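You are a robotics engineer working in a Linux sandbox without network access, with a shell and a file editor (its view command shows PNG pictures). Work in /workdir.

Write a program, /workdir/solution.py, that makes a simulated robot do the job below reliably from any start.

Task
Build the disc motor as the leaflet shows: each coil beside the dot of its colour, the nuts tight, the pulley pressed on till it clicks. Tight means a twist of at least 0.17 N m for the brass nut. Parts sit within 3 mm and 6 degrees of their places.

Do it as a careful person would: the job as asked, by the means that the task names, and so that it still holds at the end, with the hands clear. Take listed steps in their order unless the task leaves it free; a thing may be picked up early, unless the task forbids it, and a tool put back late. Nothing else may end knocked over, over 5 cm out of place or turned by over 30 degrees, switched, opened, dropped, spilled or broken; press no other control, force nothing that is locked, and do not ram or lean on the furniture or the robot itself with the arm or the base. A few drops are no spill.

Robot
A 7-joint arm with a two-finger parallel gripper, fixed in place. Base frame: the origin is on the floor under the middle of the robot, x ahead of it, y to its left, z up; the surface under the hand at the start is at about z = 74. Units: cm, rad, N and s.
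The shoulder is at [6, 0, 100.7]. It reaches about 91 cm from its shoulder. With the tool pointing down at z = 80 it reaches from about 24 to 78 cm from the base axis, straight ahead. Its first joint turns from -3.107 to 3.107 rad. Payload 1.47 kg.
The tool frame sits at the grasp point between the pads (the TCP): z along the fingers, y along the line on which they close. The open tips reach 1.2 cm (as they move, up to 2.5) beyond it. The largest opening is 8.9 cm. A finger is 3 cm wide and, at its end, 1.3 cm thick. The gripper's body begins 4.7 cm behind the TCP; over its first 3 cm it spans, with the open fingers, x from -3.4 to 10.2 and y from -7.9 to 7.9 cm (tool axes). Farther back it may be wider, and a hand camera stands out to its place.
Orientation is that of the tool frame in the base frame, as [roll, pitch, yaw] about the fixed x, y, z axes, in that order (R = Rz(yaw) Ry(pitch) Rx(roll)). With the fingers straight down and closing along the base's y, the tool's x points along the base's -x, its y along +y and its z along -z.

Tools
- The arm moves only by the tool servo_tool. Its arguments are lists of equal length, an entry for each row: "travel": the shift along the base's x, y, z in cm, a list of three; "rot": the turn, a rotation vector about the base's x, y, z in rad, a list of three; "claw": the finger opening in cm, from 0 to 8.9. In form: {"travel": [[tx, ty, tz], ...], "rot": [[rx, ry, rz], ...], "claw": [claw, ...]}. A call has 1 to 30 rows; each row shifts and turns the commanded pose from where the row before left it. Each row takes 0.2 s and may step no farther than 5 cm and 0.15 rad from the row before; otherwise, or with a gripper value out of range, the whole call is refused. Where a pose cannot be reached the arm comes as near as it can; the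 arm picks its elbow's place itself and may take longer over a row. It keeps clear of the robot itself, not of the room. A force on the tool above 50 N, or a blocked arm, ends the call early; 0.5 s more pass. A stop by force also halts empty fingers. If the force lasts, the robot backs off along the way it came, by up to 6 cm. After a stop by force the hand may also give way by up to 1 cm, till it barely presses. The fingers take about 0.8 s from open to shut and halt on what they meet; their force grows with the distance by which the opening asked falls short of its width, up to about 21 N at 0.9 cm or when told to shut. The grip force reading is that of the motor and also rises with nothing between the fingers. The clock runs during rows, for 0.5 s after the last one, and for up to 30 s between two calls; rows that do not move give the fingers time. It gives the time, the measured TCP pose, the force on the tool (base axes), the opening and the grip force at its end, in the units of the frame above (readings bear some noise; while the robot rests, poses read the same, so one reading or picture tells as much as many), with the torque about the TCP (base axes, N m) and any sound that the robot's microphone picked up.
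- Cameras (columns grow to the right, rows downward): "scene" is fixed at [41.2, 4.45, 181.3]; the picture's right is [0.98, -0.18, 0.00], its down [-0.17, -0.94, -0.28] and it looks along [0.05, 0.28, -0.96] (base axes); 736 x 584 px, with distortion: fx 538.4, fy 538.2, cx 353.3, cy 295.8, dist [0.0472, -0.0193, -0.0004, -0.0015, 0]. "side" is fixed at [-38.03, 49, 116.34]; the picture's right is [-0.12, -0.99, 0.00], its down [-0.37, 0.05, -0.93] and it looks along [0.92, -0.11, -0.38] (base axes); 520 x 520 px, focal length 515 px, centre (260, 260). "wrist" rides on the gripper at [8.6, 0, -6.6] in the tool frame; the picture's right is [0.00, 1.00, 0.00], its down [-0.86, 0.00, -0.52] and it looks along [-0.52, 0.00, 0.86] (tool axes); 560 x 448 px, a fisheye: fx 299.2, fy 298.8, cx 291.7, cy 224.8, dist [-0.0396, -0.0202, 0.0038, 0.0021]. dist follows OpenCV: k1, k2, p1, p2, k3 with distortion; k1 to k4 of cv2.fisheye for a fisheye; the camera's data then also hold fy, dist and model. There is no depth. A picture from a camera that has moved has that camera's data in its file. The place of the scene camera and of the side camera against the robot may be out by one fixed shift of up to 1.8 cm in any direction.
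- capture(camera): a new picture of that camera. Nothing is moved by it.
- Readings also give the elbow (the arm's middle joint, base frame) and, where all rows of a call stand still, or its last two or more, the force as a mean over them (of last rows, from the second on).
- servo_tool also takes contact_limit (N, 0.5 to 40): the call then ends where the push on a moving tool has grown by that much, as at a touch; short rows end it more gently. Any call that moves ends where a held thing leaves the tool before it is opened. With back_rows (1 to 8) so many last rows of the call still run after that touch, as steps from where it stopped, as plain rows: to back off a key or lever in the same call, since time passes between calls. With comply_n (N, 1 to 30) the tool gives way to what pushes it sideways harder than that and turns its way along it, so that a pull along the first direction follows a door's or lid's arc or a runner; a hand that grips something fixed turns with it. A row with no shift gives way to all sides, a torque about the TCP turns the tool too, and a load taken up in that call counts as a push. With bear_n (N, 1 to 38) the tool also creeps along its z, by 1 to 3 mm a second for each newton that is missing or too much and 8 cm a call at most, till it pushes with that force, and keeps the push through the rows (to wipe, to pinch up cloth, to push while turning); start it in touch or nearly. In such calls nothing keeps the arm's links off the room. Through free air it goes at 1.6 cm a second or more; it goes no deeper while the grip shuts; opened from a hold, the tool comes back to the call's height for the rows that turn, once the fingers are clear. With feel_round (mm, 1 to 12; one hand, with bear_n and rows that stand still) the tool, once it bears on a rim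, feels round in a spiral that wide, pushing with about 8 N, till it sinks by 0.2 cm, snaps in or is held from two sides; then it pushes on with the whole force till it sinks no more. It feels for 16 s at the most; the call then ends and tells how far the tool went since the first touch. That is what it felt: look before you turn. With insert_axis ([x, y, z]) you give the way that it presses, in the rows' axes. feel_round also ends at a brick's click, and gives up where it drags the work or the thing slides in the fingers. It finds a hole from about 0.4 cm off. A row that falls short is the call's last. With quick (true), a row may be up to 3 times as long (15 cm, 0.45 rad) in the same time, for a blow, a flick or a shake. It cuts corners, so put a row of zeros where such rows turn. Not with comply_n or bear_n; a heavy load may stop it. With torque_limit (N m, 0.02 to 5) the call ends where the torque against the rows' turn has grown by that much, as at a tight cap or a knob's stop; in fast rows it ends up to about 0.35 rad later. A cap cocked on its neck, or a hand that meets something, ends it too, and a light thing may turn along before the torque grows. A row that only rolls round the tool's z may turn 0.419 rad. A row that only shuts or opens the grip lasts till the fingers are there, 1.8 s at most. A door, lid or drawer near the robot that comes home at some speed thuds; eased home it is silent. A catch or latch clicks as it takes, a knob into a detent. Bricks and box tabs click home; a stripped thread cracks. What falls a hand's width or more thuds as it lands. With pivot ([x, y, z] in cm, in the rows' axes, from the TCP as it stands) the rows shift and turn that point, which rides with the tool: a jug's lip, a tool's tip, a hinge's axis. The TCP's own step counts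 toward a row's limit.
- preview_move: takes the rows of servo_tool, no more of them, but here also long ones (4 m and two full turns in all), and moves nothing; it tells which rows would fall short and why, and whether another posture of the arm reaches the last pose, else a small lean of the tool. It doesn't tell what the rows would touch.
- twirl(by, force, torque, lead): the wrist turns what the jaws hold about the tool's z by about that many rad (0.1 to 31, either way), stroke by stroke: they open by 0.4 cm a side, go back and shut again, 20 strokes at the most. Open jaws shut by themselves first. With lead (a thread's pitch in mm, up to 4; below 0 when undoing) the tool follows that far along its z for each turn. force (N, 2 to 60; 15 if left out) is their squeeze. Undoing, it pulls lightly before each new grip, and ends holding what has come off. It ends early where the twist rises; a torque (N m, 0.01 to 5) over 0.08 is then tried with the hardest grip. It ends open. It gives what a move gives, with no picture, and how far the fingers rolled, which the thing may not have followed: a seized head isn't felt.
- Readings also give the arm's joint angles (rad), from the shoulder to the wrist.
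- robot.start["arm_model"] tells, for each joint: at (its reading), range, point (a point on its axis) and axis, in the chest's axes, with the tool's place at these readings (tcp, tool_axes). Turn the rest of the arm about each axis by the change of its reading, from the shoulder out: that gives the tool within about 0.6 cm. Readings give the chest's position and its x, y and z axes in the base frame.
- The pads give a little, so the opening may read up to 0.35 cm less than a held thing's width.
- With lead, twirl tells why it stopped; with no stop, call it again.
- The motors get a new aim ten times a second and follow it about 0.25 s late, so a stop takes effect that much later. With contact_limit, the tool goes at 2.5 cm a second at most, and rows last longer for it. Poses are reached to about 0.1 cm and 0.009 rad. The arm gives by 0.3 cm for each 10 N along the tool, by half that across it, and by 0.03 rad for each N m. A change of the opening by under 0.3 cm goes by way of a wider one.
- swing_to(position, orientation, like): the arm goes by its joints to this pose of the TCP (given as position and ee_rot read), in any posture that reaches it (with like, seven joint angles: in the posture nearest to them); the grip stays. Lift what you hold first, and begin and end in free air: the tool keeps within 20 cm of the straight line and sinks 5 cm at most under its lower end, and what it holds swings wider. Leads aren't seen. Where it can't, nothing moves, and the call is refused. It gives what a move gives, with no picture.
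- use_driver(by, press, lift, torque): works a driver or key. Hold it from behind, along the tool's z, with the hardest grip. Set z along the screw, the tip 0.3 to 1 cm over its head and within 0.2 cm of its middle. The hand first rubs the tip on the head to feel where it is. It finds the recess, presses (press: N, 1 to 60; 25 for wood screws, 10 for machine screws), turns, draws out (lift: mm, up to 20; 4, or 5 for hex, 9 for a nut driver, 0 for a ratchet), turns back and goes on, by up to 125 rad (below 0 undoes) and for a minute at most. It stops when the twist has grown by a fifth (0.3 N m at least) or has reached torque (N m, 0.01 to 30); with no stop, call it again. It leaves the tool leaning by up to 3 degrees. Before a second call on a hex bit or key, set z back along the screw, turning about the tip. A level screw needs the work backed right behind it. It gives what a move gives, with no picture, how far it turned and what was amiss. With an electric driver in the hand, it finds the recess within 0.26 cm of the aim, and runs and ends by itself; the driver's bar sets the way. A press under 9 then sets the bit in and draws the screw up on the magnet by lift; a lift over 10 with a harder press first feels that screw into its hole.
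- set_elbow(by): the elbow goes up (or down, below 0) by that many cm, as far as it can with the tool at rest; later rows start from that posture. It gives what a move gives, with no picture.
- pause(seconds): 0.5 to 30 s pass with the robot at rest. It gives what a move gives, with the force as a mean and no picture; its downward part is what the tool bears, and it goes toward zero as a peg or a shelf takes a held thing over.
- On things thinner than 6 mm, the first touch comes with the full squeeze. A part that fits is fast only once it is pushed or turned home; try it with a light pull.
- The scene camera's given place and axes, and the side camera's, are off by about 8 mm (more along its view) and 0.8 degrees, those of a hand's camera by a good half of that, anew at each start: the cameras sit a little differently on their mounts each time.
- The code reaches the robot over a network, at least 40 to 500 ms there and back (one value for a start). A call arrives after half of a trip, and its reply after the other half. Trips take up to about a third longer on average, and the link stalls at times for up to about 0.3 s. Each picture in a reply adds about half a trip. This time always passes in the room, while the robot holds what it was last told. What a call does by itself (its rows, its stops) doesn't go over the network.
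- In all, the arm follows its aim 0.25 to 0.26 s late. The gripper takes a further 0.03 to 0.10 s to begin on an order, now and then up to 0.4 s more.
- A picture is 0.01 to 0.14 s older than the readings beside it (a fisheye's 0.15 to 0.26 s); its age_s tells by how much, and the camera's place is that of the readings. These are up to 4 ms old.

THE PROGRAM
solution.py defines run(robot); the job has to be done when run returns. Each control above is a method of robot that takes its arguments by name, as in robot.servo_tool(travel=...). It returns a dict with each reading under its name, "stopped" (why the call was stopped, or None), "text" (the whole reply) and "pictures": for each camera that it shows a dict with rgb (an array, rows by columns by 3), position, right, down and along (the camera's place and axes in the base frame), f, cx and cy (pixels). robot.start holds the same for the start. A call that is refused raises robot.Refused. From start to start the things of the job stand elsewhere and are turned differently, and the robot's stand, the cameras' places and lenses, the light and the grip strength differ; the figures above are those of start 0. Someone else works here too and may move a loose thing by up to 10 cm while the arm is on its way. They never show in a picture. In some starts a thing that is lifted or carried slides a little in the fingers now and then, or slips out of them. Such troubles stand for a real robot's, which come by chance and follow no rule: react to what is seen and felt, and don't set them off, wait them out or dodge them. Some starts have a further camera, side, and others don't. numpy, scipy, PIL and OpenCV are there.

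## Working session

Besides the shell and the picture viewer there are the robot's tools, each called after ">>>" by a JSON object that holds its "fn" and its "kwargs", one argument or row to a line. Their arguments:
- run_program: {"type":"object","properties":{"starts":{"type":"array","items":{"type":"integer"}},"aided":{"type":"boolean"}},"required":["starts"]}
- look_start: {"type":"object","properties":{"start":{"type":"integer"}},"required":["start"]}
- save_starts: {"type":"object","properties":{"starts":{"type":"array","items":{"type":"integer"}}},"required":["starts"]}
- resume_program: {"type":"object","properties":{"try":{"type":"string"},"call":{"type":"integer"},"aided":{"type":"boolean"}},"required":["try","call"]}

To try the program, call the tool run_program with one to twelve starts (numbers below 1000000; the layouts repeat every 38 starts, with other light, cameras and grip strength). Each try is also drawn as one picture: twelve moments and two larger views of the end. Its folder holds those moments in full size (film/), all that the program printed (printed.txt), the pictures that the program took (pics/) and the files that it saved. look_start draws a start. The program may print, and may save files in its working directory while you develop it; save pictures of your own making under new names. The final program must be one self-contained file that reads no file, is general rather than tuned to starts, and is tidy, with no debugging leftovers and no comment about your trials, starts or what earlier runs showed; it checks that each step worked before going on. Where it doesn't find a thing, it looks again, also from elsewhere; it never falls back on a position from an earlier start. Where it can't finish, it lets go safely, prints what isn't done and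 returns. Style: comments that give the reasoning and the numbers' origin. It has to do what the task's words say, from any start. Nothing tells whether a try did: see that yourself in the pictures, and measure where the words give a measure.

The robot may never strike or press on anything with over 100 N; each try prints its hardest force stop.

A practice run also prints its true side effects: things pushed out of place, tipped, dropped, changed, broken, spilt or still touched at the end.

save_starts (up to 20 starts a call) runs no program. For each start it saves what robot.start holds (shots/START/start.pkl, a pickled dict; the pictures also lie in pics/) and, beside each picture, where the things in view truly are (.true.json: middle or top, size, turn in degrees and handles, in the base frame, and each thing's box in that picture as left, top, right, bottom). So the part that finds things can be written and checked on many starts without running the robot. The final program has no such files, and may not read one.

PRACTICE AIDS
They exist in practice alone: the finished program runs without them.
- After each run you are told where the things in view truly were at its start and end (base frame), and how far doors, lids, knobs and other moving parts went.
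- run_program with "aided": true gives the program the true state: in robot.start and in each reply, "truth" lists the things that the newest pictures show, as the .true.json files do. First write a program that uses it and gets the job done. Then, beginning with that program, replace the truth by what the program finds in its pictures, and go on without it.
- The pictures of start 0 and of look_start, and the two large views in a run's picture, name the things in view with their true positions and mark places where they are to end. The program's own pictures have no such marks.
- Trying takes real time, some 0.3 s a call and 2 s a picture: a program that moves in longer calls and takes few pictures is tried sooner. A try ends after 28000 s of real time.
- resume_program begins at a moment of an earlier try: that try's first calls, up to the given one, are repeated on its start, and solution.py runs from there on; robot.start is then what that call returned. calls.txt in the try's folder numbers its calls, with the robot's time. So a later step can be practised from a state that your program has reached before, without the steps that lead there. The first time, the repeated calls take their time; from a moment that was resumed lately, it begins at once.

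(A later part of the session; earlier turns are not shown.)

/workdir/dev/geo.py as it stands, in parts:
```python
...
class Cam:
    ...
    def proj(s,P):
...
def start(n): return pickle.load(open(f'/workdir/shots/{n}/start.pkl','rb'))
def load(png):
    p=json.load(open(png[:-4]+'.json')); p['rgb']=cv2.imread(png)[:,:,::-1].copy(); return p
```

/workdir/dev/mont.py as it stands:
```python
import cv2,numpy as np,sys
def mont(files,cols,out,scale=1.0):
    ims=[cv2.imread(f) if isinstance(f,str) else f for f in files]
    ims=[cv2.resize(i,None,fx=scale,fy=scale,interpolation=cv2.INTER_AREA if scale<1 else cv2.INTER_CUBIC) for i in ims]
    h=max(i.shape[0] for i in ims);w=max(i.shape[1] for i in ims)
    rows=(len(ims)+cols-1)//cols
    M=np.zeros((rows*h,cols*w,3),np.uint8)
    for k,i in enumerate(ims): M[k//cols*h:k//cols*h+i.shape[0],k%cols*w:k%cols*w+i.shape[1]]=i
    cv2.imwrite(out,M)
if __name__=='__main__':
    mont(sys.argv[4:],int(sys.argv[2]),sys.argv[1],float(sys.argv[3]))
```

```bash
cd /workdir; python3 - <<'E'
import sys; sys.path.insert(0,'dev')
from geo import *
np.set_printoptions(precision=3,suppress=True,linewidth=200)
for s in range(0,38,3):
    st=start(s);w=st['pictures']['wrist'];R=Rot.from_euler('xyz',st['ee_rot']).inv()
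    sc=st['pictures']['scene']
    print(s,R.apply(w['position']-st['position']),R.apply(w['along']),R.apply(w['right']),w['f'],w['cx'],w['cy'],w['dist'],w['rgb'].shape,sc['f'],sc['model'])
am=start(1)['arm_model'];print(am)
E
python3 dev/mont.py v/a.png 3 1.2 shots/{1,7,14,22,25,34}/pics/000_side.png
```

```text
0 [ 8.61   0.059 -6.61 ] [-0.517 -0.     0.856] [-0.001  1.     0.   ] 299.2 291.7 224.8 [-0.04  -0.02   0.004  0.002] (448, 560, 3) 538.4 radial
3 [ 8.74   0.081 -6.56 ] [-0.517  0.     0.856] [0.001 1.    0.   ] 299.2 291.7 224.8 [-0.04  -0.02   0.004  0.002] (448, 560, 3) 677.3 radial
6 [ 8.74   0.037 -6.55 ] [-0.516 -0.001  0.856] [0.002 1.    0.002] 299.2 291.7 224.8 [-0.04  -0.02   0.004  0.002] (448, 560, 3) 801.7 radial
9 [ 8.57  -0.009 -6.6  ] [-0.517  0.002  0.856] [-0.     1.    -0.002] 299.2 291.7 224.8 [-0.04  -0.02   0.004  0.002] (448, 560, 3) 680.5 radial
12 [ 8.68  -0.041 -6.58 ] [-0.518 -0.002  0.855] [-0.003  1.     0.001] 299.2 291.7 224.8 [-0.04  -0.02   0.004  0.002] (448, 560, 3) 541.4 radial
15 [ 8.6    0.129 -6.56 ] [-0.516 -0.     0.857] [-0.001  1.    -0.   ] 299.2 291.7 224.8 [-0.04  -0.02   0.004  0.002] (448, 560, 3) 756.8 radial
18 [ 8.72  -0.108 -6.56 ] [-0.518 -0.002  0.856] [-0.001  1.     0.002] 299.2 291.7 224.8 [-0.04  -0.02   0.004  0.002] (448, 560, 3) 755.1 radial
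21 [ 8.55   0.021 -6.6  ] [-0.517  0.     0.856] [-0.001  1.    -0.001] 299.2 291.7 224.8 [-0.04  -0.02   0.004  0.002] (448, 560, 3) 668.6 radial
24 [ 8.58   0.062 -6.58 ] [-0.517 -0.001  0.856] [-0.001  1.     0.001] 299.2 291.7 224.8 [-0.04  -0.02   0.004  0.002] (448, 560, 3) 642.7 radial
27 [ 8.73  -0.037 -6.58 ] [-0.518  0.     0.855] [0.001 1.    0.   ] 299.2 291.7 224.8 [-0.04  -0.02   0.004  0.002] (448, 560, 3) 580.5 radial
30 [ 8.53  -0.041 -6.56 ] [-0.517  0.     0.856] [0. 1. 0.] 299.2 291.7 224.8 [-0.04  -0.02   0.004  0.002] (448, 560, 3) 707.2 radial
33 [ 8.53   0.072 -6.56 ] [-0.516  0.001  0.856] [ 0.001  1.    -0.   ] 299.2 291.7 224.8 [-0.04  -0.02   0.004  0.002] (448, 560, 3) 639.8 radial
36 [ 8.62   0.049 -6.59 ] [-0.516 -0.     0.857] [-0.  1.  0.] 299.2 291.7 224.8 [-0.04  -0.02   0.004  0.002] (448, 560, 3) 664.1 radial
{'at': [1.34774, 0.06458, 0.00628, 1.74673, -0.00035, 1.33029, -1.78722], 'range': [[-3.05433, 3.05433], [-2.02458, 2.05949], [-3.05433, 3.05433], [-0.05236, 3.15905], [-3.05433, 3.05433], [-1.65806, 3.10669], [-3.05433, 3.05433]], 'point': [[6.0, 0.0, 0.0], [6.0, 0.0, 0.0], [6.42, 1.85, 29.24], [7.55, 6.96, 28.9], [15.1, 41.25, 28.27], [15.1, 41.25, 28.27], [16.73, 48.67, 18.57]], 'axis': [[0.0, 0.0, 1.0], [-0.9752, 0.2213, 0.0], [0.0143, 0.063, 0.9979], [-0.9766, 0.2152, 0.0004], [0.2089, 0.9485, -0.2382], [-0.9766, 0.2151, 0.0], [0.0, 0.0, -1.0]], 'slides': [False, False, False, False, False, False, False], 'tcp': [16.73, 48.67, 3.59], 'tool_axes': [[-1.0, 0.0003, 0.0], [0.0003, 1.0, 0.0], [0.0, 0.0, -1.0]]}
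```

View /workdir/v/a.png

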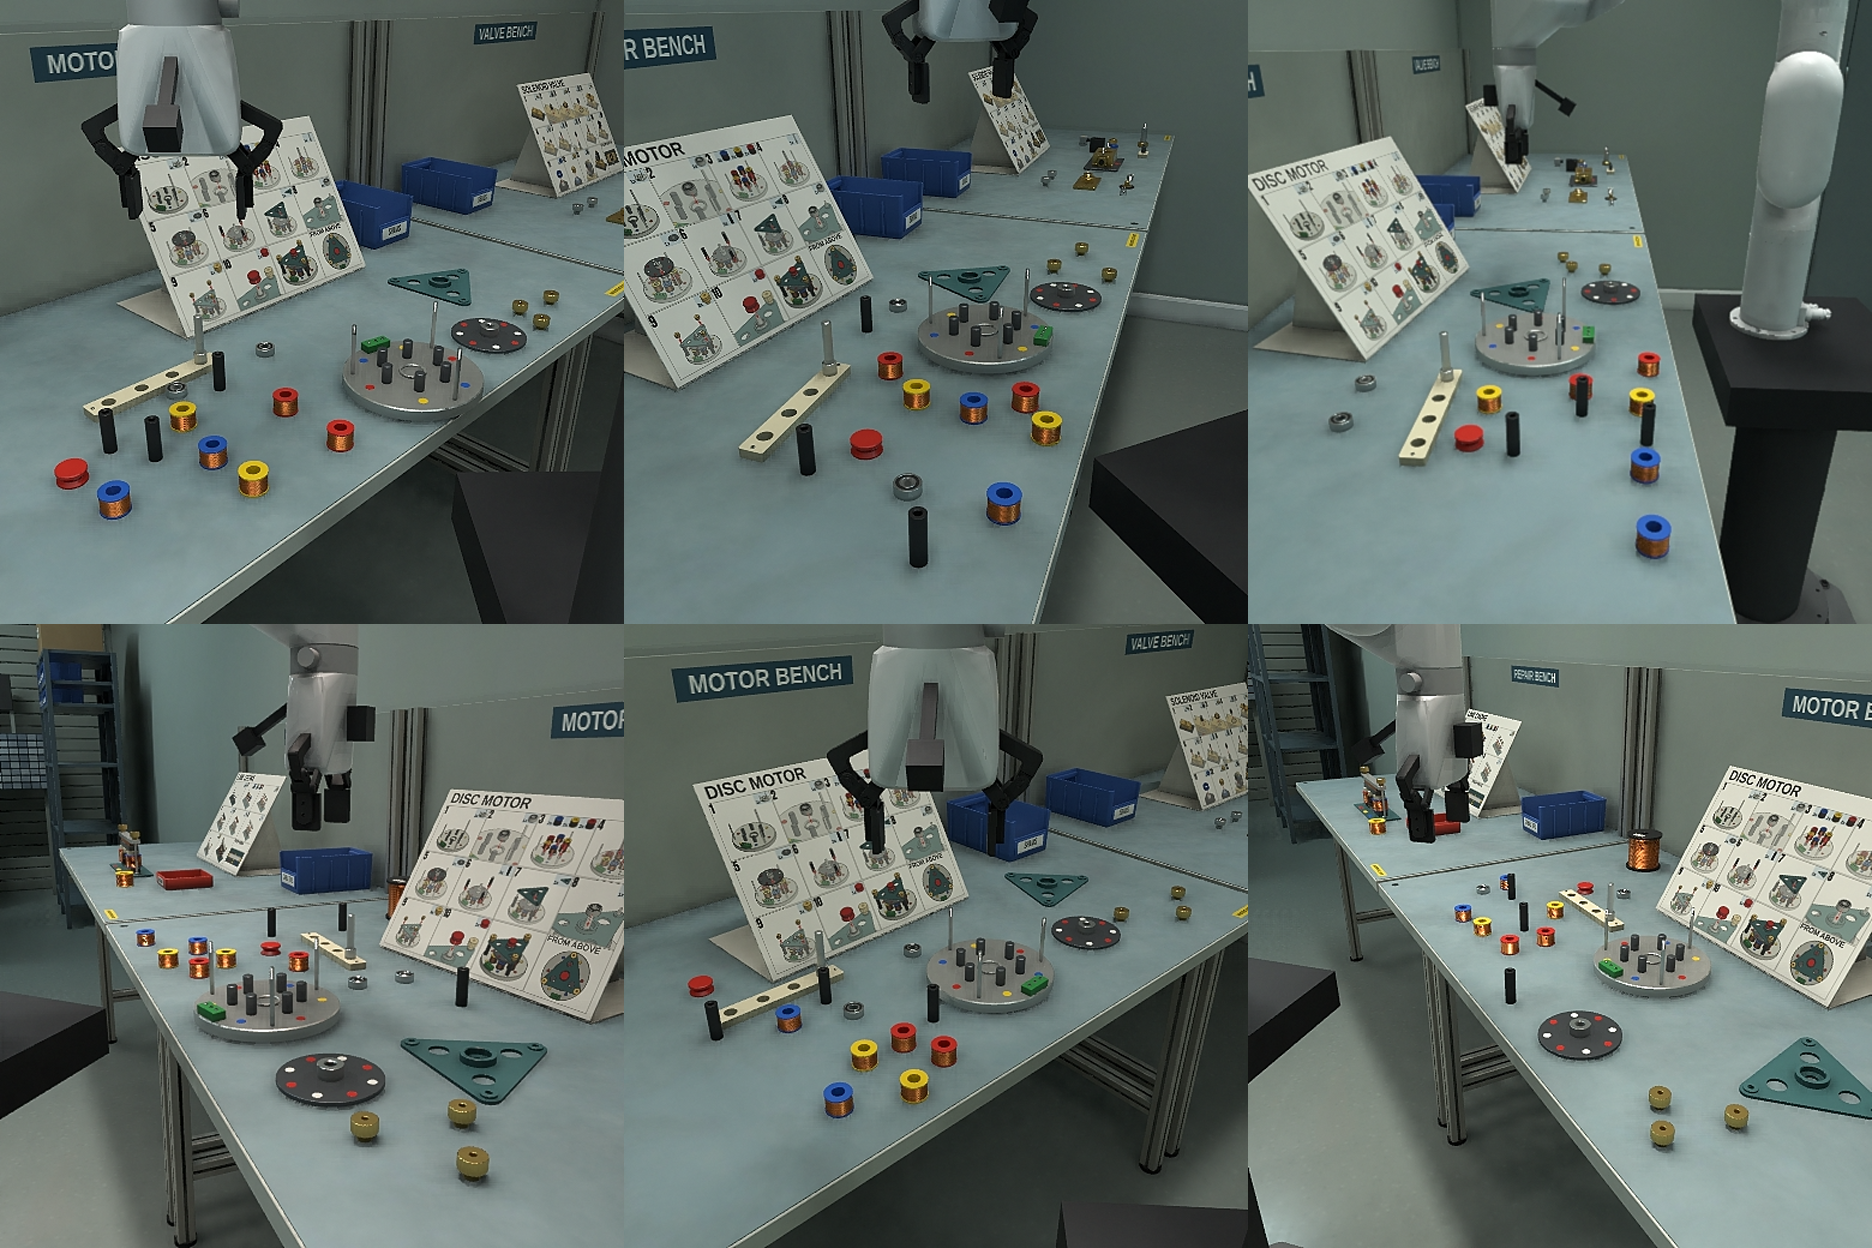

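```bash
cd /workdir; cat > dev/base.py <<'E'
import numpy as np, pickle, time
from scipy.spatial.transform import Rotation as Rot
np.set_printoptions(precision=3,suppress=True,linewidth=200)
SH=np.array([6,0,100.69])
def ori(psi,tilt=0):
    # tilt>0: fingers point toward the camera side (camera on top)
    return Rot.from_euler('z',psi)*Rot.from_euler('y',-tilt)*Rot.from_euler('x',np.pi)
def az(p): return np.arctan2(p[1],p[0]-6)
def wrap(a): return (a+np.pi)%(2*np.pi)-np.pi
def ik(p,R):
    a=az(p);e=np.array([np.cos(a),np.sin(a),0]);z=R.apply([0,0,1]);x=R.apply([1,0,0])
    th=np.arctan2(z@e,-z[2]);r=(np.array(p)-SH)@e-24.68*np.sin(th)-7.6*np.cos(th);h=p[2]-SH[2]+24.68*np.cos(th)-7.6*np.sin(th)
    d=min(np.hypot(r,h),64.8);el=np.pi-np.arccos((29.77**2+35.12**2-d*d)/(2*29.77*35.12))
    ua=np.arctan2(r,h)-np.arccos((29.77**2+d*d-35.12**2)/(2*29.77*d));j2=ua-.1773;j4=ua+el+.2226-j2
    return [a,j2,0,j4,0,np.pi-th-j2-j4,float(wrap(a-np.arctan2(x[1],x[0])))]
class A:
    def __init__(s,robot):
        s.robot=robot;s.r=robot.start;s.p=np.array(s.r['position']);s.R=Rot.from_euler('xyz',s.r['ee_rot']);s.claw=8.9;s.f=open('log.txt','w');s.n=0
    def log(s,*a): print(*a,file=s.f,flush=True)
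    def note(s,tag,r):
        s.r=r;s.n+=1
        e=np.array(r['position'])-s.p;w=(Rot.from_euler('xyz',r['ee_rot'])*s.R.inv()).as_rotvec()
        known={'stopped','text','clock','position','ee_rot','force','wrist_torque','finger_gap','finger_force','joint angles','elbow','chest position','chest axes','truth','pictures',"joints allow a turn about the tool's z of"}
        s.log(s.n,tag,r['clock'],np.array(r['position']),'e',e,w,'F',r['force'],r['wrist_torque'],'g',r['finger_gap'],r['finger_force'],'q',r['joint angles'],r['stopped'] or '',{k:v for k,v in r.items() if k not in known} or '')
        return r
    def sync(s): s.p=np.array(s.r['position']);s.R=Rot.from_euler('xyz',s.r['ee_rot'])
    def go(s,p=None,R=None,claw=None,step=3,hold=0,**k):
        p=s.p if p is None else np.array(p,float);R=s.R if R is None else R
        if claw is not None: s.claw=claw
        d=p-s.p;w=(R*s.R.inv()).as_rotvec()
        n=int(max(1,np.ceil(np.linalg.norm(d)/step),np.ceil(np.linalg.norm(w)/.14)))
        r=s.robot.servo_tool(travel=[(d/n).tolist()]*n+[[0,0,0]]*hold,rot=[(w/n).tolist()]*n+[[0,0,0]]*hold,claw=[s.claw]*(n+hold),**k)
        s.p=p;s.R=R;s.note('go',r)
        if r['stopped']: s.sync()
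        return r
    def swing(s,p,R):
        r=s.robot.swing_to(position=list(map(float,p)),orientation=R.as_euler('xyz').tolist(),like=[float(v) for v in ik(p,R)])
        s.p=np.array(p,float);s.R=R;return s.note('swing',r)
    def pause(s,t=.5): return s.note('pause',s.robot.pause(seconds=t))
    def snap(s,cam='wrist'):
        r=s.robot.capture(camera=cam);s.n+=1;pic=r['pictures'][cam]
        if cam=='wrist':
            Ri=Rot.from_euler('xyz',s.r['ee_rot']).inv()
            s.log(s.n,'snap',Ri.apply(pic['position']-s.r['position']),Ri.apply(pic['along']),list(r))
        return pic
def viewpose(t,dist,psi,tilt=0,off=0):
    R=ori(psi,tilt);a=.543-off
    return np.array(t)-R.apply(np.array([8.6,0,-6.6])+dist*np.array([-np.sin(a),0,np.cos(a)])),R
E
cat dev/base.py > solution.py; cat >> solution.py <<'E'
def run(robot):
    a=A(robot);t0=time.time()
    c=np.array([43.4,30.1,75.2]);z=az(c)
    a.swing([40,26,104],ori(z));a.pause();a.snap();a.snap('side');a.snap('scene')
    def v(t,d,psi,tilt=0,off=0,safe=96):
        p,R=viewpose(t,d,psi,tilt,off)
        if safe:
            a.go(np.r_[a.p[:2],max(safe,a.p[2])])
            a.swing(np.r_[p[:2],max(p[2],safe)],R)
        a.go(p,R);a.pause();a.snap()
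    for k,d in [(0,22),(1.3,22),(2.6,22),(-1.3,22),(-2.6,22),(0,34)]:
        v(c,d,z+k,off=.15)
    v(c+[0,0,3],22,z,-.45,.1);a.snap('side')
    v(c+[0,0,3],22,z+1.5,-.45,.1);a.snap('side')
    for t,d,k,tilt in [((17.2,34.6,75.2),14,0,-.5),((17.2,34.6,75.2),14,0,0.1),((25.7,47.6,75),15,0,-.5),((25.7,47.6,75),15,0,0.1),((27,56.3,75),15,2,-.5),((43.3,48.6,78.2),17,2,-.6),((37.3,59.5,77),15,2,-.6),((37.3,59.5,79),14,2,0.1),((52.8,6.4,75),15,0,-.5),((52.8,6.4,75),15,0,0.1),((62.6,0,75),14,-2,-.6),((62.6,0,75),14,-2,0.1),((68.4,18,74.5),16,-2.5,-.5),((68.4,18,74.5),17,-2.5,0.1)]:
        v(np.array(t),d,az(t)+k,tilt,.1)
    a.log(time.time()-t0)
E
```

```text
(no output)
```

>>> {"fn": "run_program", "kwargs": {
  "starts": [0]
}}

```text
start 0: the program crashed; ended at 105 s after 84 calls; force stops 0; side effects: none; picture: runs/004_start0/film.png
truly, at the start (base frame, cm): stator plate middle [43.4, 30.1, 78.5], turned 138.0 degrees; red pole coil middle [30.1, 24.2, 75.2], turned 144.0 degrees; yellow pole coil middle [17.2, 34.6, 75.2], turned -85.0 degrees; blue pole coil middle [13.8, 53.8, 75.2], turned 131.0 degrees; red pole coil middle [36.9, 43.8, 75.2], turned -67.0 degrees; yellow pole coil middle [22.2, 43.1, 75.2], turned -129.0 degrees; blue pole coil middle [11.7, 45.5, 75.2], turned -49.0 degrees; ball bearing middle [25.7, 47.6, 74.6], turned -57.0 degrees; ball bearing middle [39.7, 70.2, 74.6], turned 21.0 degrees; motor shaft middle [43.3, 48.6, 78.2], turned -45.0 degrees; rotor disc middle [52.8, 6.4, 75.0], turned -50.0 degrees; spacer sleeve middle [60.8, 36.8, 76.6], turned 150.0 degrees; spacer sleeve middle [55.3, 37.9, 76.6], turned -70.0 degrees; spacer sleeve middle [37.3, 59.5, 76.6], turned 110.0 degrees; bearing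 plate middle [68.4, 18.0, 74.6], turned 43.0 degrees; brass nut middle [62.6, 0.0, 75.0], turned -31.0 degrees
truly, at the end (base frame, cm): stator plate middle [43.4, 30.1, 78.5], turned 138.0 degrees; red pole coil middle [30.1, 24.2, 75.2], turned 144.0 degrees; yellow pole coil middle [17.2, 34.6, 75.2], turned -85.0 degrees; blue pole coil middle [13.8, 53.8, 75.2], turned 131.0 degrees; red pole coil middle [36.9, 43.8, 75.2], turned -67.0 degrees; yellow pole coil middle [22.2, 43.1, 75.2], turned -129.0 degrees; blue pole coil middle [11.7, 45.5, 75.2], turned -49.0 degrees; ball bearing middle [25.7, 47.6, 74.6], turned -57.0 degrees; ball bearing middle [39.7, 70.2, 74.6], turned 21.0 degrees; motor shaft middle [43.3, 48.6, 78.2], turned -45.0 degrees; rotor disc middle [52.8, 6.4, 75.0], turned -50.0 degrees; spacer sleeve middle [60.8, 36.8, 76.6], turned 150.0 degrees; spacer sleeve middle [55.3, 37.9, 76.6], turned -70.0 degrees; spacer sleeve middle [37.3, 59.5, 76.6], turned 110.0 degrees; bearing plate middle [68.4, 18.0, 74.6], turned 43.0 degrees; brass nut middle [62.6, 0.0, 75.0], turned -31.0 degrees
Traceback (most recent call last):
  File "solution.py", line 64, in run
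    v(np.array(t),d,az(t)+k,tilt,.1)
    ~^^^^^^^^^^^^^^^^^^^^^^^^^^^^^^^
  File "solution.py", line 57, in v
    a.swing(np.r_[p[:2],max(p[2],safe)],R)
    ~~~~~~~^^^^^^^^^^^^^^^^^^^^^^^^^^^^^^^
  File "solution.py", line 37, in swing
    r=s.robot.swing_to(position=list(map(float,p)),orientation=R.as_euler('xyz').tolist(),like=[float(v) for v in ik(p,R)])
Refused: it found no way there; nothing moved
```

```bash
cd /workdir; ls runs; d=$(ls -d runs/* | tail -1); ls $d $d/pics | tr '\n' ' '; head -36 $d/log.txt | cut -c1-230
```

```text
003_start0
004_start0
runs/004_start0: calls.txt film film.png log.txt pics printed.txt solution.py  runs/004_start0/pics: 000_scene.json 000_scene.png 000_side.json 000_side.png 000_wrist.json 000_wrist.png 003_wrist.json 003_wrist.png 004_side.json 004_side.png 006_scene.json 006_scene.png 011_wrist.json 011_wrist.png 017_wrist.json 017_wrist.png 023_wrist.json 023_wrist.png 030_wrist.json 030_wrist.png 036_wrist.json 036_wrist.png 042_wrist.json 042_wrist.png 048_wrist.json 048_wrist.png 049_side.json 049_side.png 055_wrist.json 055_wrist.png 056_side.json 056_side.png 062_wrist.json 062_wrist.png 068_wrist.json 068_wrist.png 074_wrist.json 074_wrist.png 080_wrist.json 080_wrist.png 086_wrist.json 086_wrist.png 092_wrist.json 092_wrist.png 098_wrist.json 098_wrist.png 1 swing 3.5 [ 40.01  26.04 103.97] e [ 0.01  0.04 -0.03] [-0.002  0.003 -0.003] F [-0.8, 0.5, 0.5] [0.0, -0.01, -0.02] g 8.86 0.0 q [0.686, -0.169, -0.03, 2.014, -0.005, 1.3, -0.017]  
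2 pause 4.8 [ 40.    26.02 103.98] e [ 0.    0.02 -0.02] [-0.001  0.003 -0.001] F [-0.1, -0.6, 0.3] [0.01, -0.02, 0.02] g 8.86 0.0 q [0.688, -0.171, -0.031, 2.014, -0.005, 1.3, -0.019]  {'mean force': [0.09, -0.14, 0.09]}
3 snap [ 8.698 -0.035 -6.616] [-0.517  0.     0.856] ['stopped', 'text', 'taken', 'pictures']
6 go 6.2 [ 40.    26.02 103.98] e [ 0.    0.02 -0.02] [-0.001  0.003 -0.001] F [-0.3, -0.2, 1.2] [0.01, -0.02, 0.0] g 8.86 0.0 q [0.688, -0.171, -0.031, 2.014, -0.005, 1.3, -0.019]  {'mean force': [-0.1, 0.02, 0.29]}
7 swing 7.4 [43.25 30.04 95.99] e [-0.014  0.05  -0.01 ] [-0.002  0.002 -0.001] F [-0.8, 0.1, -0.9] [0.03, 0.01, 0.03] g 8.86 0.0 q [0.689, 0.04, -0.01, 2.014, 0.002, 1.091, 0.0]  
8 go 8.8 [43.09 30.12 88.74] e [-0.174  0.13  -0.183] [-0.     0.005 -0.003] F [-0.8, -0.9, 0.0] [-0.03, 0.0, 0.01] g 8.86 0.1 q [0.684, 0.124, -0.002, 2.131, 0.002, 0.89, 0.005]  
9 pause 9.9 [43.09 30.15 88.78] e [-0.174  0.16  -0.143] [-0.001  0.004 -0.001] F [0.0, 0.5, -0.8] [-0.04, -0.01, 0.0] g 8.86 0.0 q [0.684, 0.124, -0.002, 2.131, 0.002, 0.89, 0.005]  {'mean force': [0.15, -0.02, -0.23]}
10 snap [ 8.696 -0.056 -6.605] [-0.516 -0.     0.856] ['stopped', 'text', 'taken', 'pictures']
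11 go 11.3 [43.36 30.04 96.06] e [0.096 0.05  0.06 ] [-0.     0.003 -0.001] F [-0.1, 0.3, -0.7] [0.0, 0.01, 0.0] g 8.86 0.1 q [0.674, 0.04, 0.003, 2.012, 0.002, 1.089, 0.0]  
12 swing 13.6 [43.45 29.91 96.04] e [-0.019 -0.029  0.04 ] [-0.002 -0.001  0.003] F [0.0, -0.3, -0.7] [0.0, 0.02, 0.02] g 8.86 0.0 q [0.63, 0.04, 0.045, 2.014, -0.003, 1.089, -1.304]  
13 go 14.8 [43.5  30.09 88.75] e [ 0.031  0.151 -0.173] [-0.002 -0.001  0.001] F [-0.2, 0.9, 0.5] [0.01, 0.02, 0.03] g 8.86 0.0 q [0.625, 0.133, 0.052, 2.122, -0.012, 0.888, -1.293]  
14 pause 16.0 [43.47 30.1  88.74] e [ 0.001  0.161 -0.183] [-0.002 -0.001  0.001] F [0.6, 0.3, -0.5] [-0.01, 0.03, 0.0] g 8.86 0.1 q [0.627, 0.131, 0.052, 2.124, -0.012, 0.887, -1.293]  {'mean force': [-0.01, -0.27, -0.37]}
15 snap [ 8.702  0.058 -6.557] [-0.517 -0.     0.856] ['stopped', 'text', 'taken', 'pictures']
16 go 17.4 [43.45 30.1  96.02] e [-0.019  0.161  0.02 ] [-0.001 -0.002  0.001] F [0.5, 1.0, 0.4] [-0.01, -0.03, -0.04] g 8.86 0.0 q [0.618, 0.044, 0.061, 2.012, -0.005, 1.086, -1.299]  
17 swing 19.7 [43.55 30.11 96.01] e [-0.023 -0.014  0.01 ] [ 0.002 -0.002 -0.001] F [0.0, 0.2, 1.0] [0.0, -0.04, -0.01] g 8.86 0.0 q [0.574, 0.045, 0.103, 2.011, -0.005, 1.084, -2.597]  
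18 go 20.9 [43.4  30.14 88.83] e [-0.173  0.016 -0.093] [ 0.     0.    -0.003] F [0.4, -0.1, 0.1] [-0.02, 0.06, 0.04] g 8.86 0.1 q [0.571, 0.129, 0.11, 2.126, -0.017, 0.888, -2.583]  
19 pause 22.0 [43.4  30.13 88.88] e [-0.173  0.006 -0.043] [ 0.002 -0.002 -0.003] F [-0.3, -0.2, 0.4] [0.01, 0.0, -0.01] g 8.86 0.2 q [0.571, 0.127, 0.11, 2.128, -0.017, 0.887, -2.583]  {'mean force': [-0.06, -0.01, 0.18]}
20 snap [ 8.616  0.062 -6.577] [-0.517 -0.     0.856] ['stopped', 'text', 'taken', 'pictures']
21 go 23.4 [43.61 30.05 95.94] e [ 0.037 -0.074 -0.06 ] [ 0.002 -0.002 -0.003] F [0.2, 0.3, -0.1] [0.0, 0.0, 0.02] g 8.86 0.1 q [0.56, 0.045, 0.117, 2.012, -0.005, 1.082, -2.595]  
22 swing 28.6 [43.28 30.21 95.97] e [ 0.022  0.008 -0.03 ] [0.    0.003 0.001] F [0.8, -0.8, -0.2] [-0.01, -0.02, 0.02] g 8.86 0.1 q [0.595, 0.044, 0.086, 2.012, -0.002, 1.089, 1.304]  
23 go 29.9 [43.36 30.26 89.02] e [0.102 0.058 0.097] [0.    0.003 0.002] F [0.4, 1.4, 0.6] [0.0, -0.01, -0.03] g 8.86 0.1 q [0.592, 0.129, 0.091, 2.117, -0.012, 0.899, 1.309]  
24 pause 31.0 [43.35 30.24 89.05] e [0.092 0.038 0.127] [0.    0.003 0.001] F [-1.1, 0.7, 0.1] [-0.03, -0.01, -0.02] g 8.86 0.0 q [0.592, 0.127, 0.089, 2.119, -0.012, 0.897, 1.309]  {'mean force': [-0.13, 0.09, 0.04]}
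25 snap [ 8.602 -0.072 -6.586] [-0.517 -0.001  0.856] ['stopped', 'text', 'taken', 'pictures']
26 go 32.4 [43.22 30.11 95.86] e [-0.038 -0.092 -0.14 ] [0.    0.003 0.001] F [-0.1, -0.8, -0.8] [0.02, -0.01, 0.0] g 8.86 0.0 q [0.586, 0.04, 0.094, 2.018, -0.002, 1.086, 1.302]  
27 swing 34.6 [43.5  30.29 96.07] e [0.04  0.026 0.07 ] [ 0.004 -0.002  0.   ] F [-0.2, 0.6, 0.2] [0.01, 0.02, 0.01] g 8.86 0.0 q [0.599, 0.045, 0.082, 2.007, -0.003, 1.086, 2.602]  
28 go 36.1 [43.45 30.27 88.96] e [-0.01   0.006  0.037] [ 0.002 -0.001  0.002] F [0.6, -0.6, 0.1] [-0.01, -0.01, 0.03] g 8.86 0.0 q [0.597, 0.131, 0.086, 2.119, -0.012, 0.892, 2.608]  
29 pause 37.2 [43.48 30.29 88.99] e [0.02  0.026 0.067] [ 0.002 -0.001  0.002] F [0.2, 0.8, -1.1] [-0.02, -0.02, -0.01] g 8.86 0.1 q [0.597, 0.131, 0.086, 2.119, -0.012, 0.892, 2.608]  {'mean force': [0.15, -0.06, 0.12]}
30 snap [ 8.557  0.004 -6.567] [-0.518  0.001  0.856] ['stopped', 'text', 'taken', 'pictures']
31 go 38.6 [43.34 30.49 96.01] e [-0.12   0.226  0.01 ] [ 0.004 -0.002  0.002] F [0.2, 0.1, -1.2] [0.01, 0.02, 0.01] g 8.86 0.1 q [0.595, 0.047, 0.091, 2.007, -0.003, 1.086, 2.606]  
32 swing 42.3 [ 46.82  32.89 100.01] e [-0.024  0.018  0.002] [ 0.001  0.002 -0.001] F [-0.7, 1.1, -0.3] [0.0, 0.02, 0.02] g 8.86 0.1 q [0.6, 0.166, 0.082, 1.744, -0.012, 1.236, 0.01]  
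33 go 43.1 [ 46.81  32.89 100.  ] e [-0.034  0.018 -0.008] [ 0.001  0.002 -0.001] F [0.2, -0.3, -0.3] [0.01, 0.0, 0.0] g 8.86 0.1 q [0.6, 0.164, 0.082, 1.745, -0.012, 1.234, 0.01]  {'mean force': [0.13, 0.18, -0.06]}
34 pause 44.3 [ 46.81  32.89 100.  ] e [-0.034  0.018 -0.008] [ 0.001  0.002 -0.001] F [-0.1, 0.2, -0.4] [-0.05, 0.01, 0.03] g 8.86 0.0 q [0.6, 0.164, 0.082, 1.745, -0.012, 1.234, 0.01]  {'mean force': [-0.31, -0.02, 0.27]}
35 snap [ 8.708  0.001 -6.579] [-0.518 -0.001  0.856] ['stopped', 'text', 'taken', 'pictures']
36 go 45.3 [ 46.81  32.89 100.  ] e [-0.034  0.018 -0.008] [ 0.001  0.002 -0.001] F [-1.2, -0.5, 1.3] [-0.04, 0.04, -0.01] g 8.86 0.1 q [0.6, 0.164, 0.082, 1.745, -0.012, 1.234, 0.01]  {'mean force': [-0.01, 0.06, 0.06]}
37 swing 47.0 [48.52 34.22 96.01] e [0.039 0.031 0.01 ] [-0.001 -0.004 -0.004] F [-0.3, 0.6, -0.2] [0.01, 0.0, 0.0] g 8.86 0.0 q [0.674, 0.726, 0.009, 0.997, -0.007, 1.866, 0.007]  
38 go 48.2 [48.47 34.19 89.85] e [-0.011  0.001  0.057] [-0.001 -0.004 -0.002] F [0.6, -0.7, 0.2] [0.02, -0.05, 0.01] g 8.86 0.1 q [0.67, 0.73, 0.014, 1.169, -0.009, 1.691, 0.009]  
```

```bash
cd /workdir; python3 dev/mont.py v/a.png 4 0.85 runs/004_start0/pics/{003,011,017,023,030,036,042,048,055,062,068,074,080,086,092,098}_wrist.png
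```

```text
(no output)
```

View /workdir/v/a.png

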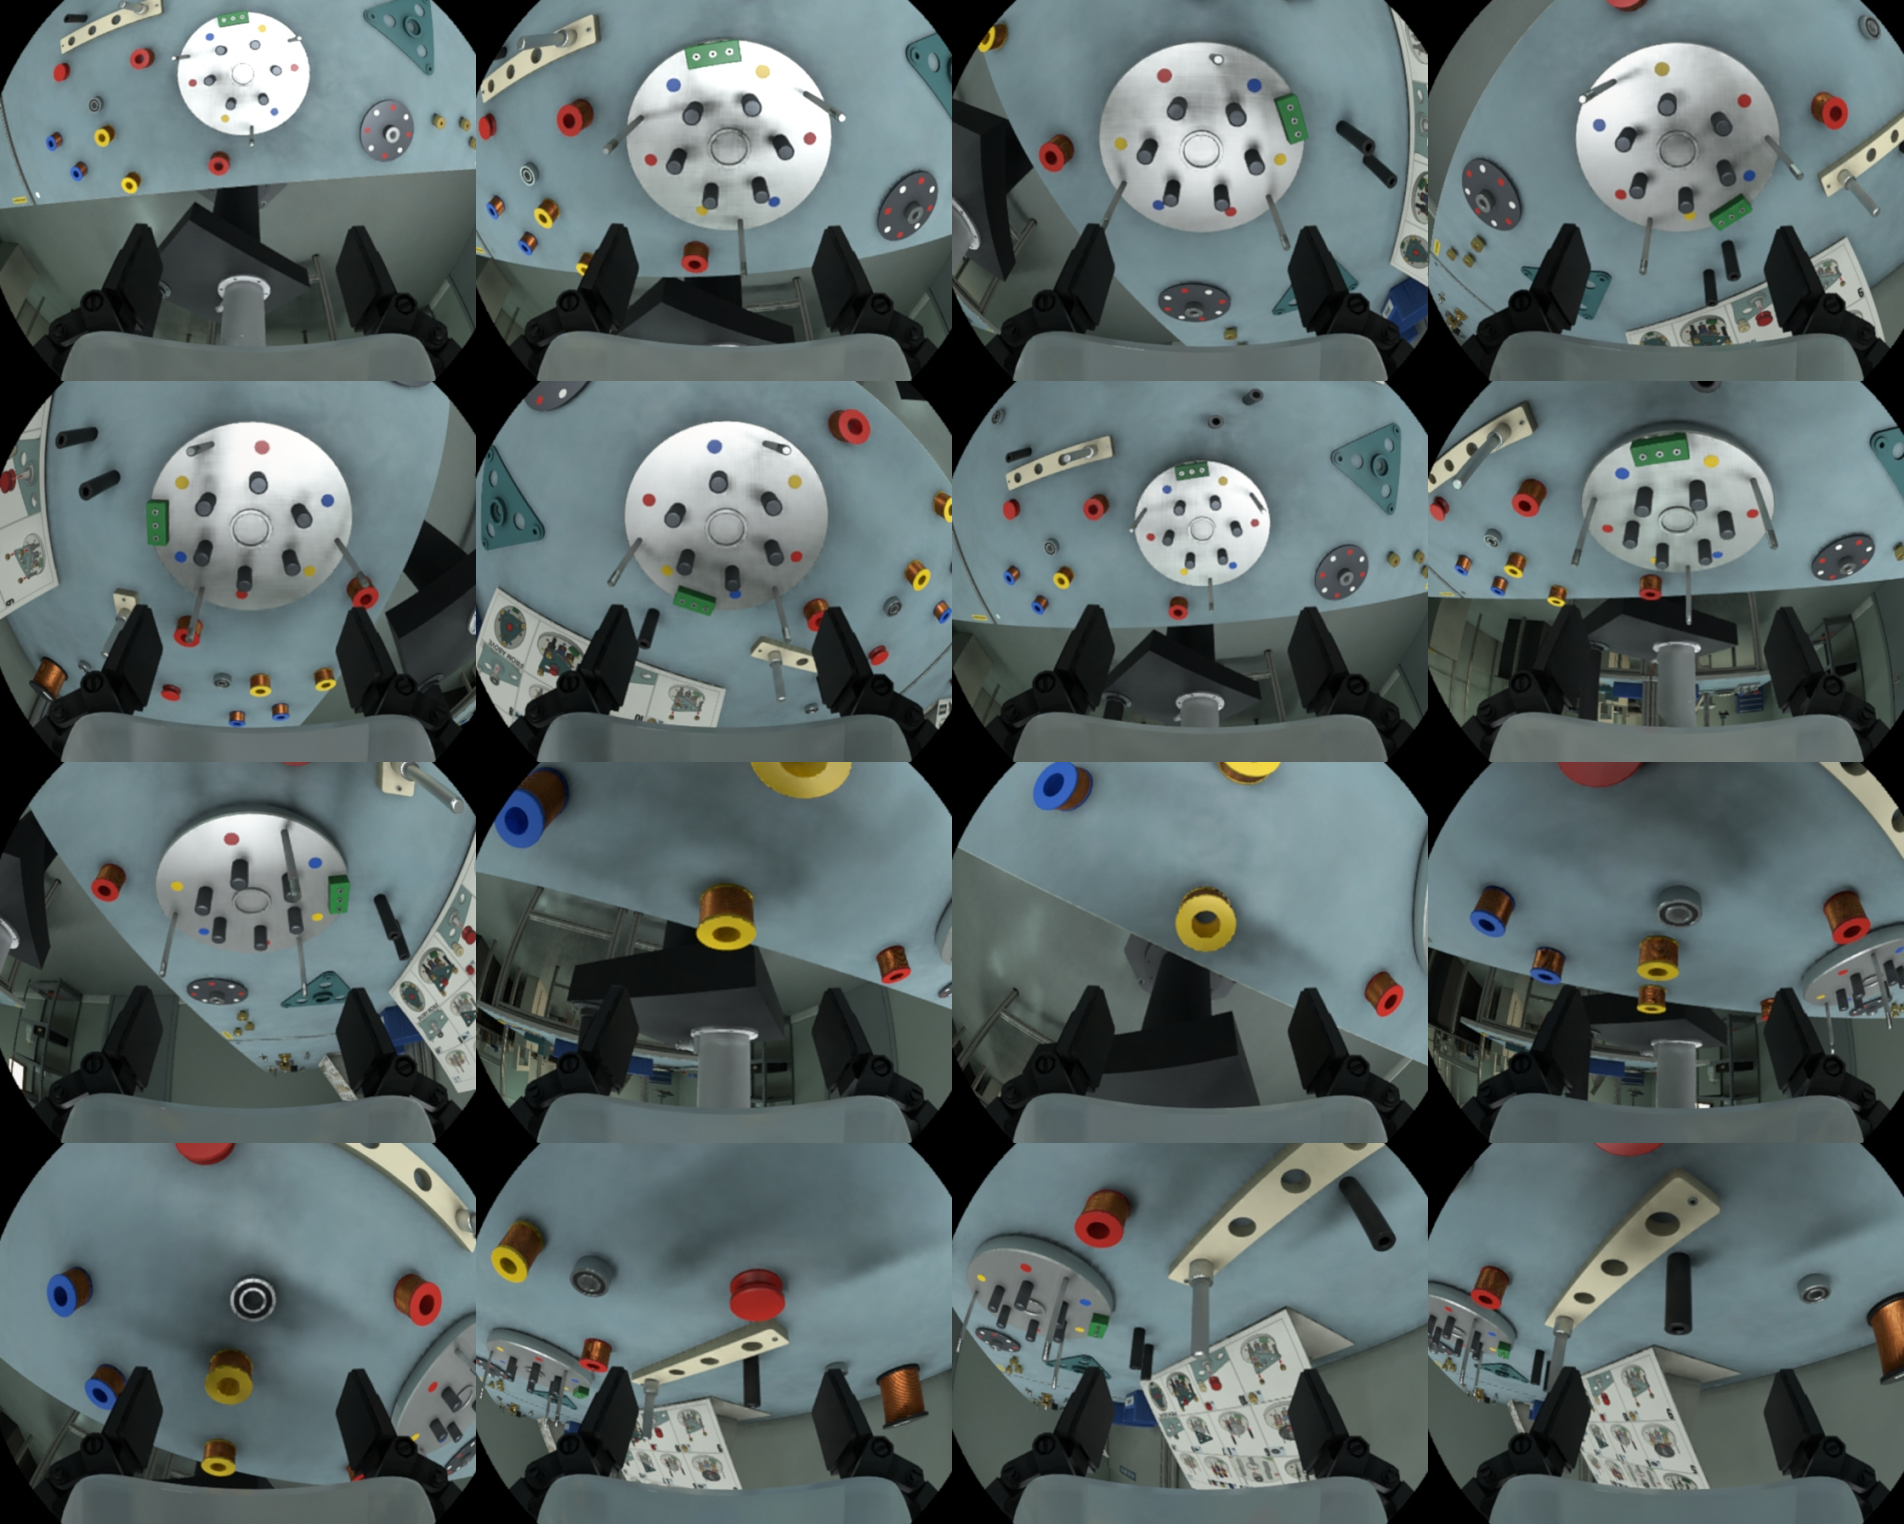

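```bash
cd /workdir; cat > dev/ba.py <<'E'
import sys,re; sys.path.insert(0,'dev')
from geo import *
from scipy.optimize import least_squares
from scipy.ndimage import map_coordinates
np.set_printoptions(precision=3,suppress=True,linewidth=200)
D='runs/004_start0/pics/'
names=['003','011','017','023','030','036','042','048','055']
pics=[load(D+n+'_wrist.png') for n in names]
L=open('runs/004_start0/log.txt').read().split('\n');offs=[]
for l in L:
    if ' snap ' in l: offs.append(np.array(re.findall(r'\[([^\]]*)\]',l)[0].split(),float))
def mk(p,x,off=None):
    c=Cam(p)
    if off is not None:
        Rt=np.array([[0,1,0],[-.8559,0,-.517],[-.517,0,.8559]])
        c.p=c.p+(Rt@(np.array([8.63,0,-6.58])-off))@c.R
    c.p=c.p+x[:3]@c.R;c.R=Rot.from_rotvec(x[3:6]).as_matrix()@c.R;return c
def blobs(p):
    im=p['rgb'].astype('f4');c=Cam(p);out={}
    for k in range(6):
        a=np.radians(138+60*k);P=np.array([43.4+7.1*np.cos(a),30.1+7.1*np.sin(a),75.2])
        g=np.arange(-1.6,1.6,.02);X,Y=np.meshgrid(g,g);Q=P+np.stack([X,Y,0*X],-1);uv=c.proj(Q).astype('f4')
        o=cv2.remap(im,uv[...,0],uv[...,1],cv2.INTER_LINEAR);s=(o.max(2)-o.min(2));m=(s>s.max()*.5).astype('u1')
        n,lab,st,ce=cv2.connectedComponentsWithStats(m)
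        if n<2: continue
        i=1+st[1:,4].argmax();r=np.sqrt(st[i,4]/np.pi)*.02
        ys,xs=np.nonzero(lab==i);ev=np.linalg.eigvalsh(np.cov(xs,ys))
        if ev[1]/ev[0]<1.2 and .45<r<.7: out[k]=(c.proj(P+[-1.6+.02*ce[i,0],-1.6+.02*ce[i,1],0]),r,o[lab==i].mean(0))
    return out
B=[blobs(p) for p in pics]
for b in B: print({k:round(v[1],2) for k,v in b.items()})
print({k:v[2] for k,v in B[1].items()})
def dots(x): a=x[9]+np.radians(60)*np.arange(6);return np.c_[x[6]+x[10]*np.cos(a),x[7]+x[10]*np.sin(a),np.full(6,x[8])]
for mode in (0,1):
    def res(x):
        return np.concatenate([mk(p,x,o if mode else None).proj(dots(x)[k])-v[0] for p,b,o in zip(pics,B,offs) for k,v in b.items()])
    r=least_squares(res,[0,0,0,0,0,0,43.4,30.1,75.2,np.radians(138),7.1]);print(mode,r.x,np.degrees(r.x[9]),r.fun.std())
    print(np.sqrt(np.diag(np.linalg.inv(r.jac.T@r.jac)))*r.fun.std())
    if mode==0: np.save('dev/x0.npy',r.x)
E
python3 dev/ba.py
```

```text
{0: np.float64(0.51), 1: np.float64(0.51), 2: np.float64(0.52), 3: np.float64(0.53), 4: np.float64(0.52), 5: np.float64(0.53)}
{0: np.float64(0.55), 2: np.float64(0.56), 3: np.float64(0.54), 4: np.float64(0.56), 5: np.float64(0.56)}
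{0: np.float64(0.55), 1: np.float64(0.55), 2: np.float64(0.56), 3: np.float64(0.52), 4: np.float64(0.55), 5: np.float64(0.57)}
{0: np.float64(0.56), 1: np.float64(0.55), 2: np.float64(0.55), 3: np.float64(0.54), 5: np.float64(0.57)}
{1: np.float64(0.55), 2: np.float64(0.56), 3: np.float64(0.57), 4: np.float64(0.56), 5: np.float64(0.57)}
{0: np.float64(0.55), 1: np.float64(0.56), 2: np.float64(0.56), 3: np.float64(0.54), 4: np.float64(0.55)}
{0: np.float64(0.52), 1: np.float64(0.52), 2: np.float64(0.53), 3: np.float64(0.51), 4: np.float64(0.54), 5: np.float64(0.53)}
{0: np.float64(0.53), 2: np.float64(0.55), 3: np.float64(0.53), 4: np.float64(0.56), 5: np.float64(0.56)}
{0: np.float64(0.54), 1: np.float64(0.55), 2: np.float64(0.54), 4: np.float64(0.55), 5: np.float64(0.56)}
{0: array([149.92 ,  63.67 ,  60.908], dtype=float32), 2: array([ 62.27 ,  87.462, 144.923], dtype=float32), 3: array([166.142,  98.289,  99.996], dtype=float32), 4: array([235.047, 217.663, 148.886], dtype=float32), 5: array([ 93.165, 115.706, 172.682], dtype=float32)}
0 [-0.059  0.515 -0.349  0.012  0.002  0.011 43.431 30.191 75.794  2.406  7.108] 137.86533197794245 0.1393261820017033
[0.013 0.012 0.026 0.    0.001 0.001 0.002 0.002 0.011 0.001 0.008]
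1 [-0.144  0.544 -0.365  0.011 -0.002  0.013 43.409 30.114 75.858  2.41   7.096] 138.10981743130935 0.17459858597012246
[0.017 0.015 0.033 0.001 0.001 0.001 0.002 0.002 0.013 0.001 0.01 ]
```

```bash
cd /workdir; cat >> dev/ba.py <<'E'
T=[]
for i,l in enumerate(L):
    if ' snap ' in l: T.append(np.array(re.findall(r'\[([^\]]*)\]',L[i-1])[0].split(),float))
Rt=np.array([[0,1,0],[-.8559,0,-.517],[-.517,0,.8559]])
allp=[load(D+n+'_wrist.png') for n in names+['062','068','074','080','086','092','098']]
for p,t in zip(allp,T):
    c=Cam(p);print((c.p-t-(Rt@[8.63,0,-6.58])@c.R),end=' ')
def mk2(p,x,t):
    c=Cam(p);c.p=t+(Rt@[8.63,0,-6.58])@c.R
    c.p=c.p+x[:3]@c.R;c.R=Rot.from_rotvec(x[3:6]).as_matrix()@c.R;return c
def res(x): return np.concatenate([mk2(p,x,o).proj(dots(x)[k])-v[0] for p,b,o in zip(pics,B,T) for k,v in b.items()])
r=least_squares(res,[0,0,0,0,0,0,43.4,30.1,75.2,np.radians(138),7.1]);print('\n',r.x,np.degrees(r.x[9]),r.fun.std())
E
python3 dev/ba.py | tail -3
cat > dev/prof.py <<'E'
import sys; sys.path.insert(0,'dev')
from geo import *
from mont import mont
x0=np.load('dev/x0.npy')
def cam(f,x=x0):
    c=Cam(load(f));c.p=c.p+x[:3]@c.R-[.03,.07,0];c.R=Rot.from_rotvec(x[3:6]).as_matrix()@c.R;return c
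def side(c,xy,z0,z1,w,s=70,gain=1.3):
    d=np.array(xy)-c.p[:2];d/=np.linalg.norm(d);e=np.array([d[1],-d[0]])
    U,Z=np.meshgrid(np.arange(-w,w,1/s),np.arange(z1,z0,-1/s));P=np.stack([xy[0]+U*e[0],xy[1]+U*e[1],Z],-1);uv=c.proj(P).astype('f4')
    o=cv2.remap(c.rgb[:,:,::-1],uv[...,0],uv[...,1],cv2.INTER_CUBIC);o=np.clip(o*gain,0,255).astype('u1')
    for z in np.arange(np.ceil(z0),z1,1):
        y=int((z1-z)*s);cv2.line(o,(0,y),(o.shape[1],y),(0,255,0),1);cv2.putText(o,str(int(z)),(0,y),0,.5,(0,0,255))
    for u in np.arange(-int(w),w,1): cv2.line(o,(int((u+w)*s),0),(int((u+w)*s),o.shape[0]),(0,255,0),1)
    return o
def top(c,xy,z,w,s=70,gain=1.2,grid=True):
    X,Y=np.meshgrid(np.arange(-w,w,1/s),np.arange(w,-w,-1/s));uv=c.proj(np.stack([X+xy[0],Y+xy[1],0*X+z],-1)).astype('f4')
    o=cv2.remap(c.rgb[:,:,::-1],uv[...,0],uv[...,1],cv2.INTER_CUBIC);o=np.clip(o*gain,0,255).astype('u1')
    if grid:
      for u in np.arange(-int(w),w,1):
        k=int((u+w)*s);cv2.line(o,(k,0),(k,o.shape[0]),(0,255,0),1);cv2.line(o,(0,k),(o.shape[0],k),(0,255,0),1)
    return o
if __name__=='__main__':
    D='runs/004_start0/pics/%s_wrist.png'
    a=np.radians(138)
    S=lambda r,t:(43.41+r*np.cos(a+np.radians(t)),30.11+r*np.sin(a+np.radians(t)))
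    ims=[side(cam(D%'062'),(17.2,34.6),72,78.5,2.3),side(cam(D%'074'),(25.7,47.6),72,78.5,2.3),side(cam(D%'086'),(27,56.3),72,78.5,2.3),side(cam(D%'092'),(43.3,48.6),72.5,83.5,2.3),side(cam(D%'098'),(37.3,59.5),72,81,2.3,gain=2.5),side(cam(D%'055'),S(8,90),74,84.5,2.3)]
    mont(ims,6,'v/a.png')
E
python3 dev/prof.py
```

```text
[0.017 0.015 0.033 0.001 0.001 0.001 0.002 0.002 0.013 0.001 0.01 ]
[0.03  0.074 0.036] [0.017 0.097 0.016] [ 0.021  0.088 -0.023] [ 0.006  0.057 -0.001] [0.025 0.081 0.007] [ 0.019  0.074 -0.006] [0.051 0.055 0.005] [ 0.058  0.126 -0.035] [0.022 0.09  0.007] [ 0.022  0.104 -0.021] [0.044 0.087 0.003] [ 0.031  0.127 -0.025] [0.008 0.099 0.015] [-0.004  0.045 -0.012] [-0.012  0.078  0.001] [-0.007  0.032  0.001] 
 [-0.136  0.534 -0.378  0.012 -0.001  0.013 43.407 30.11  75.859  2.41   7.099] 138.0552089076653 0.17263503321110982
```

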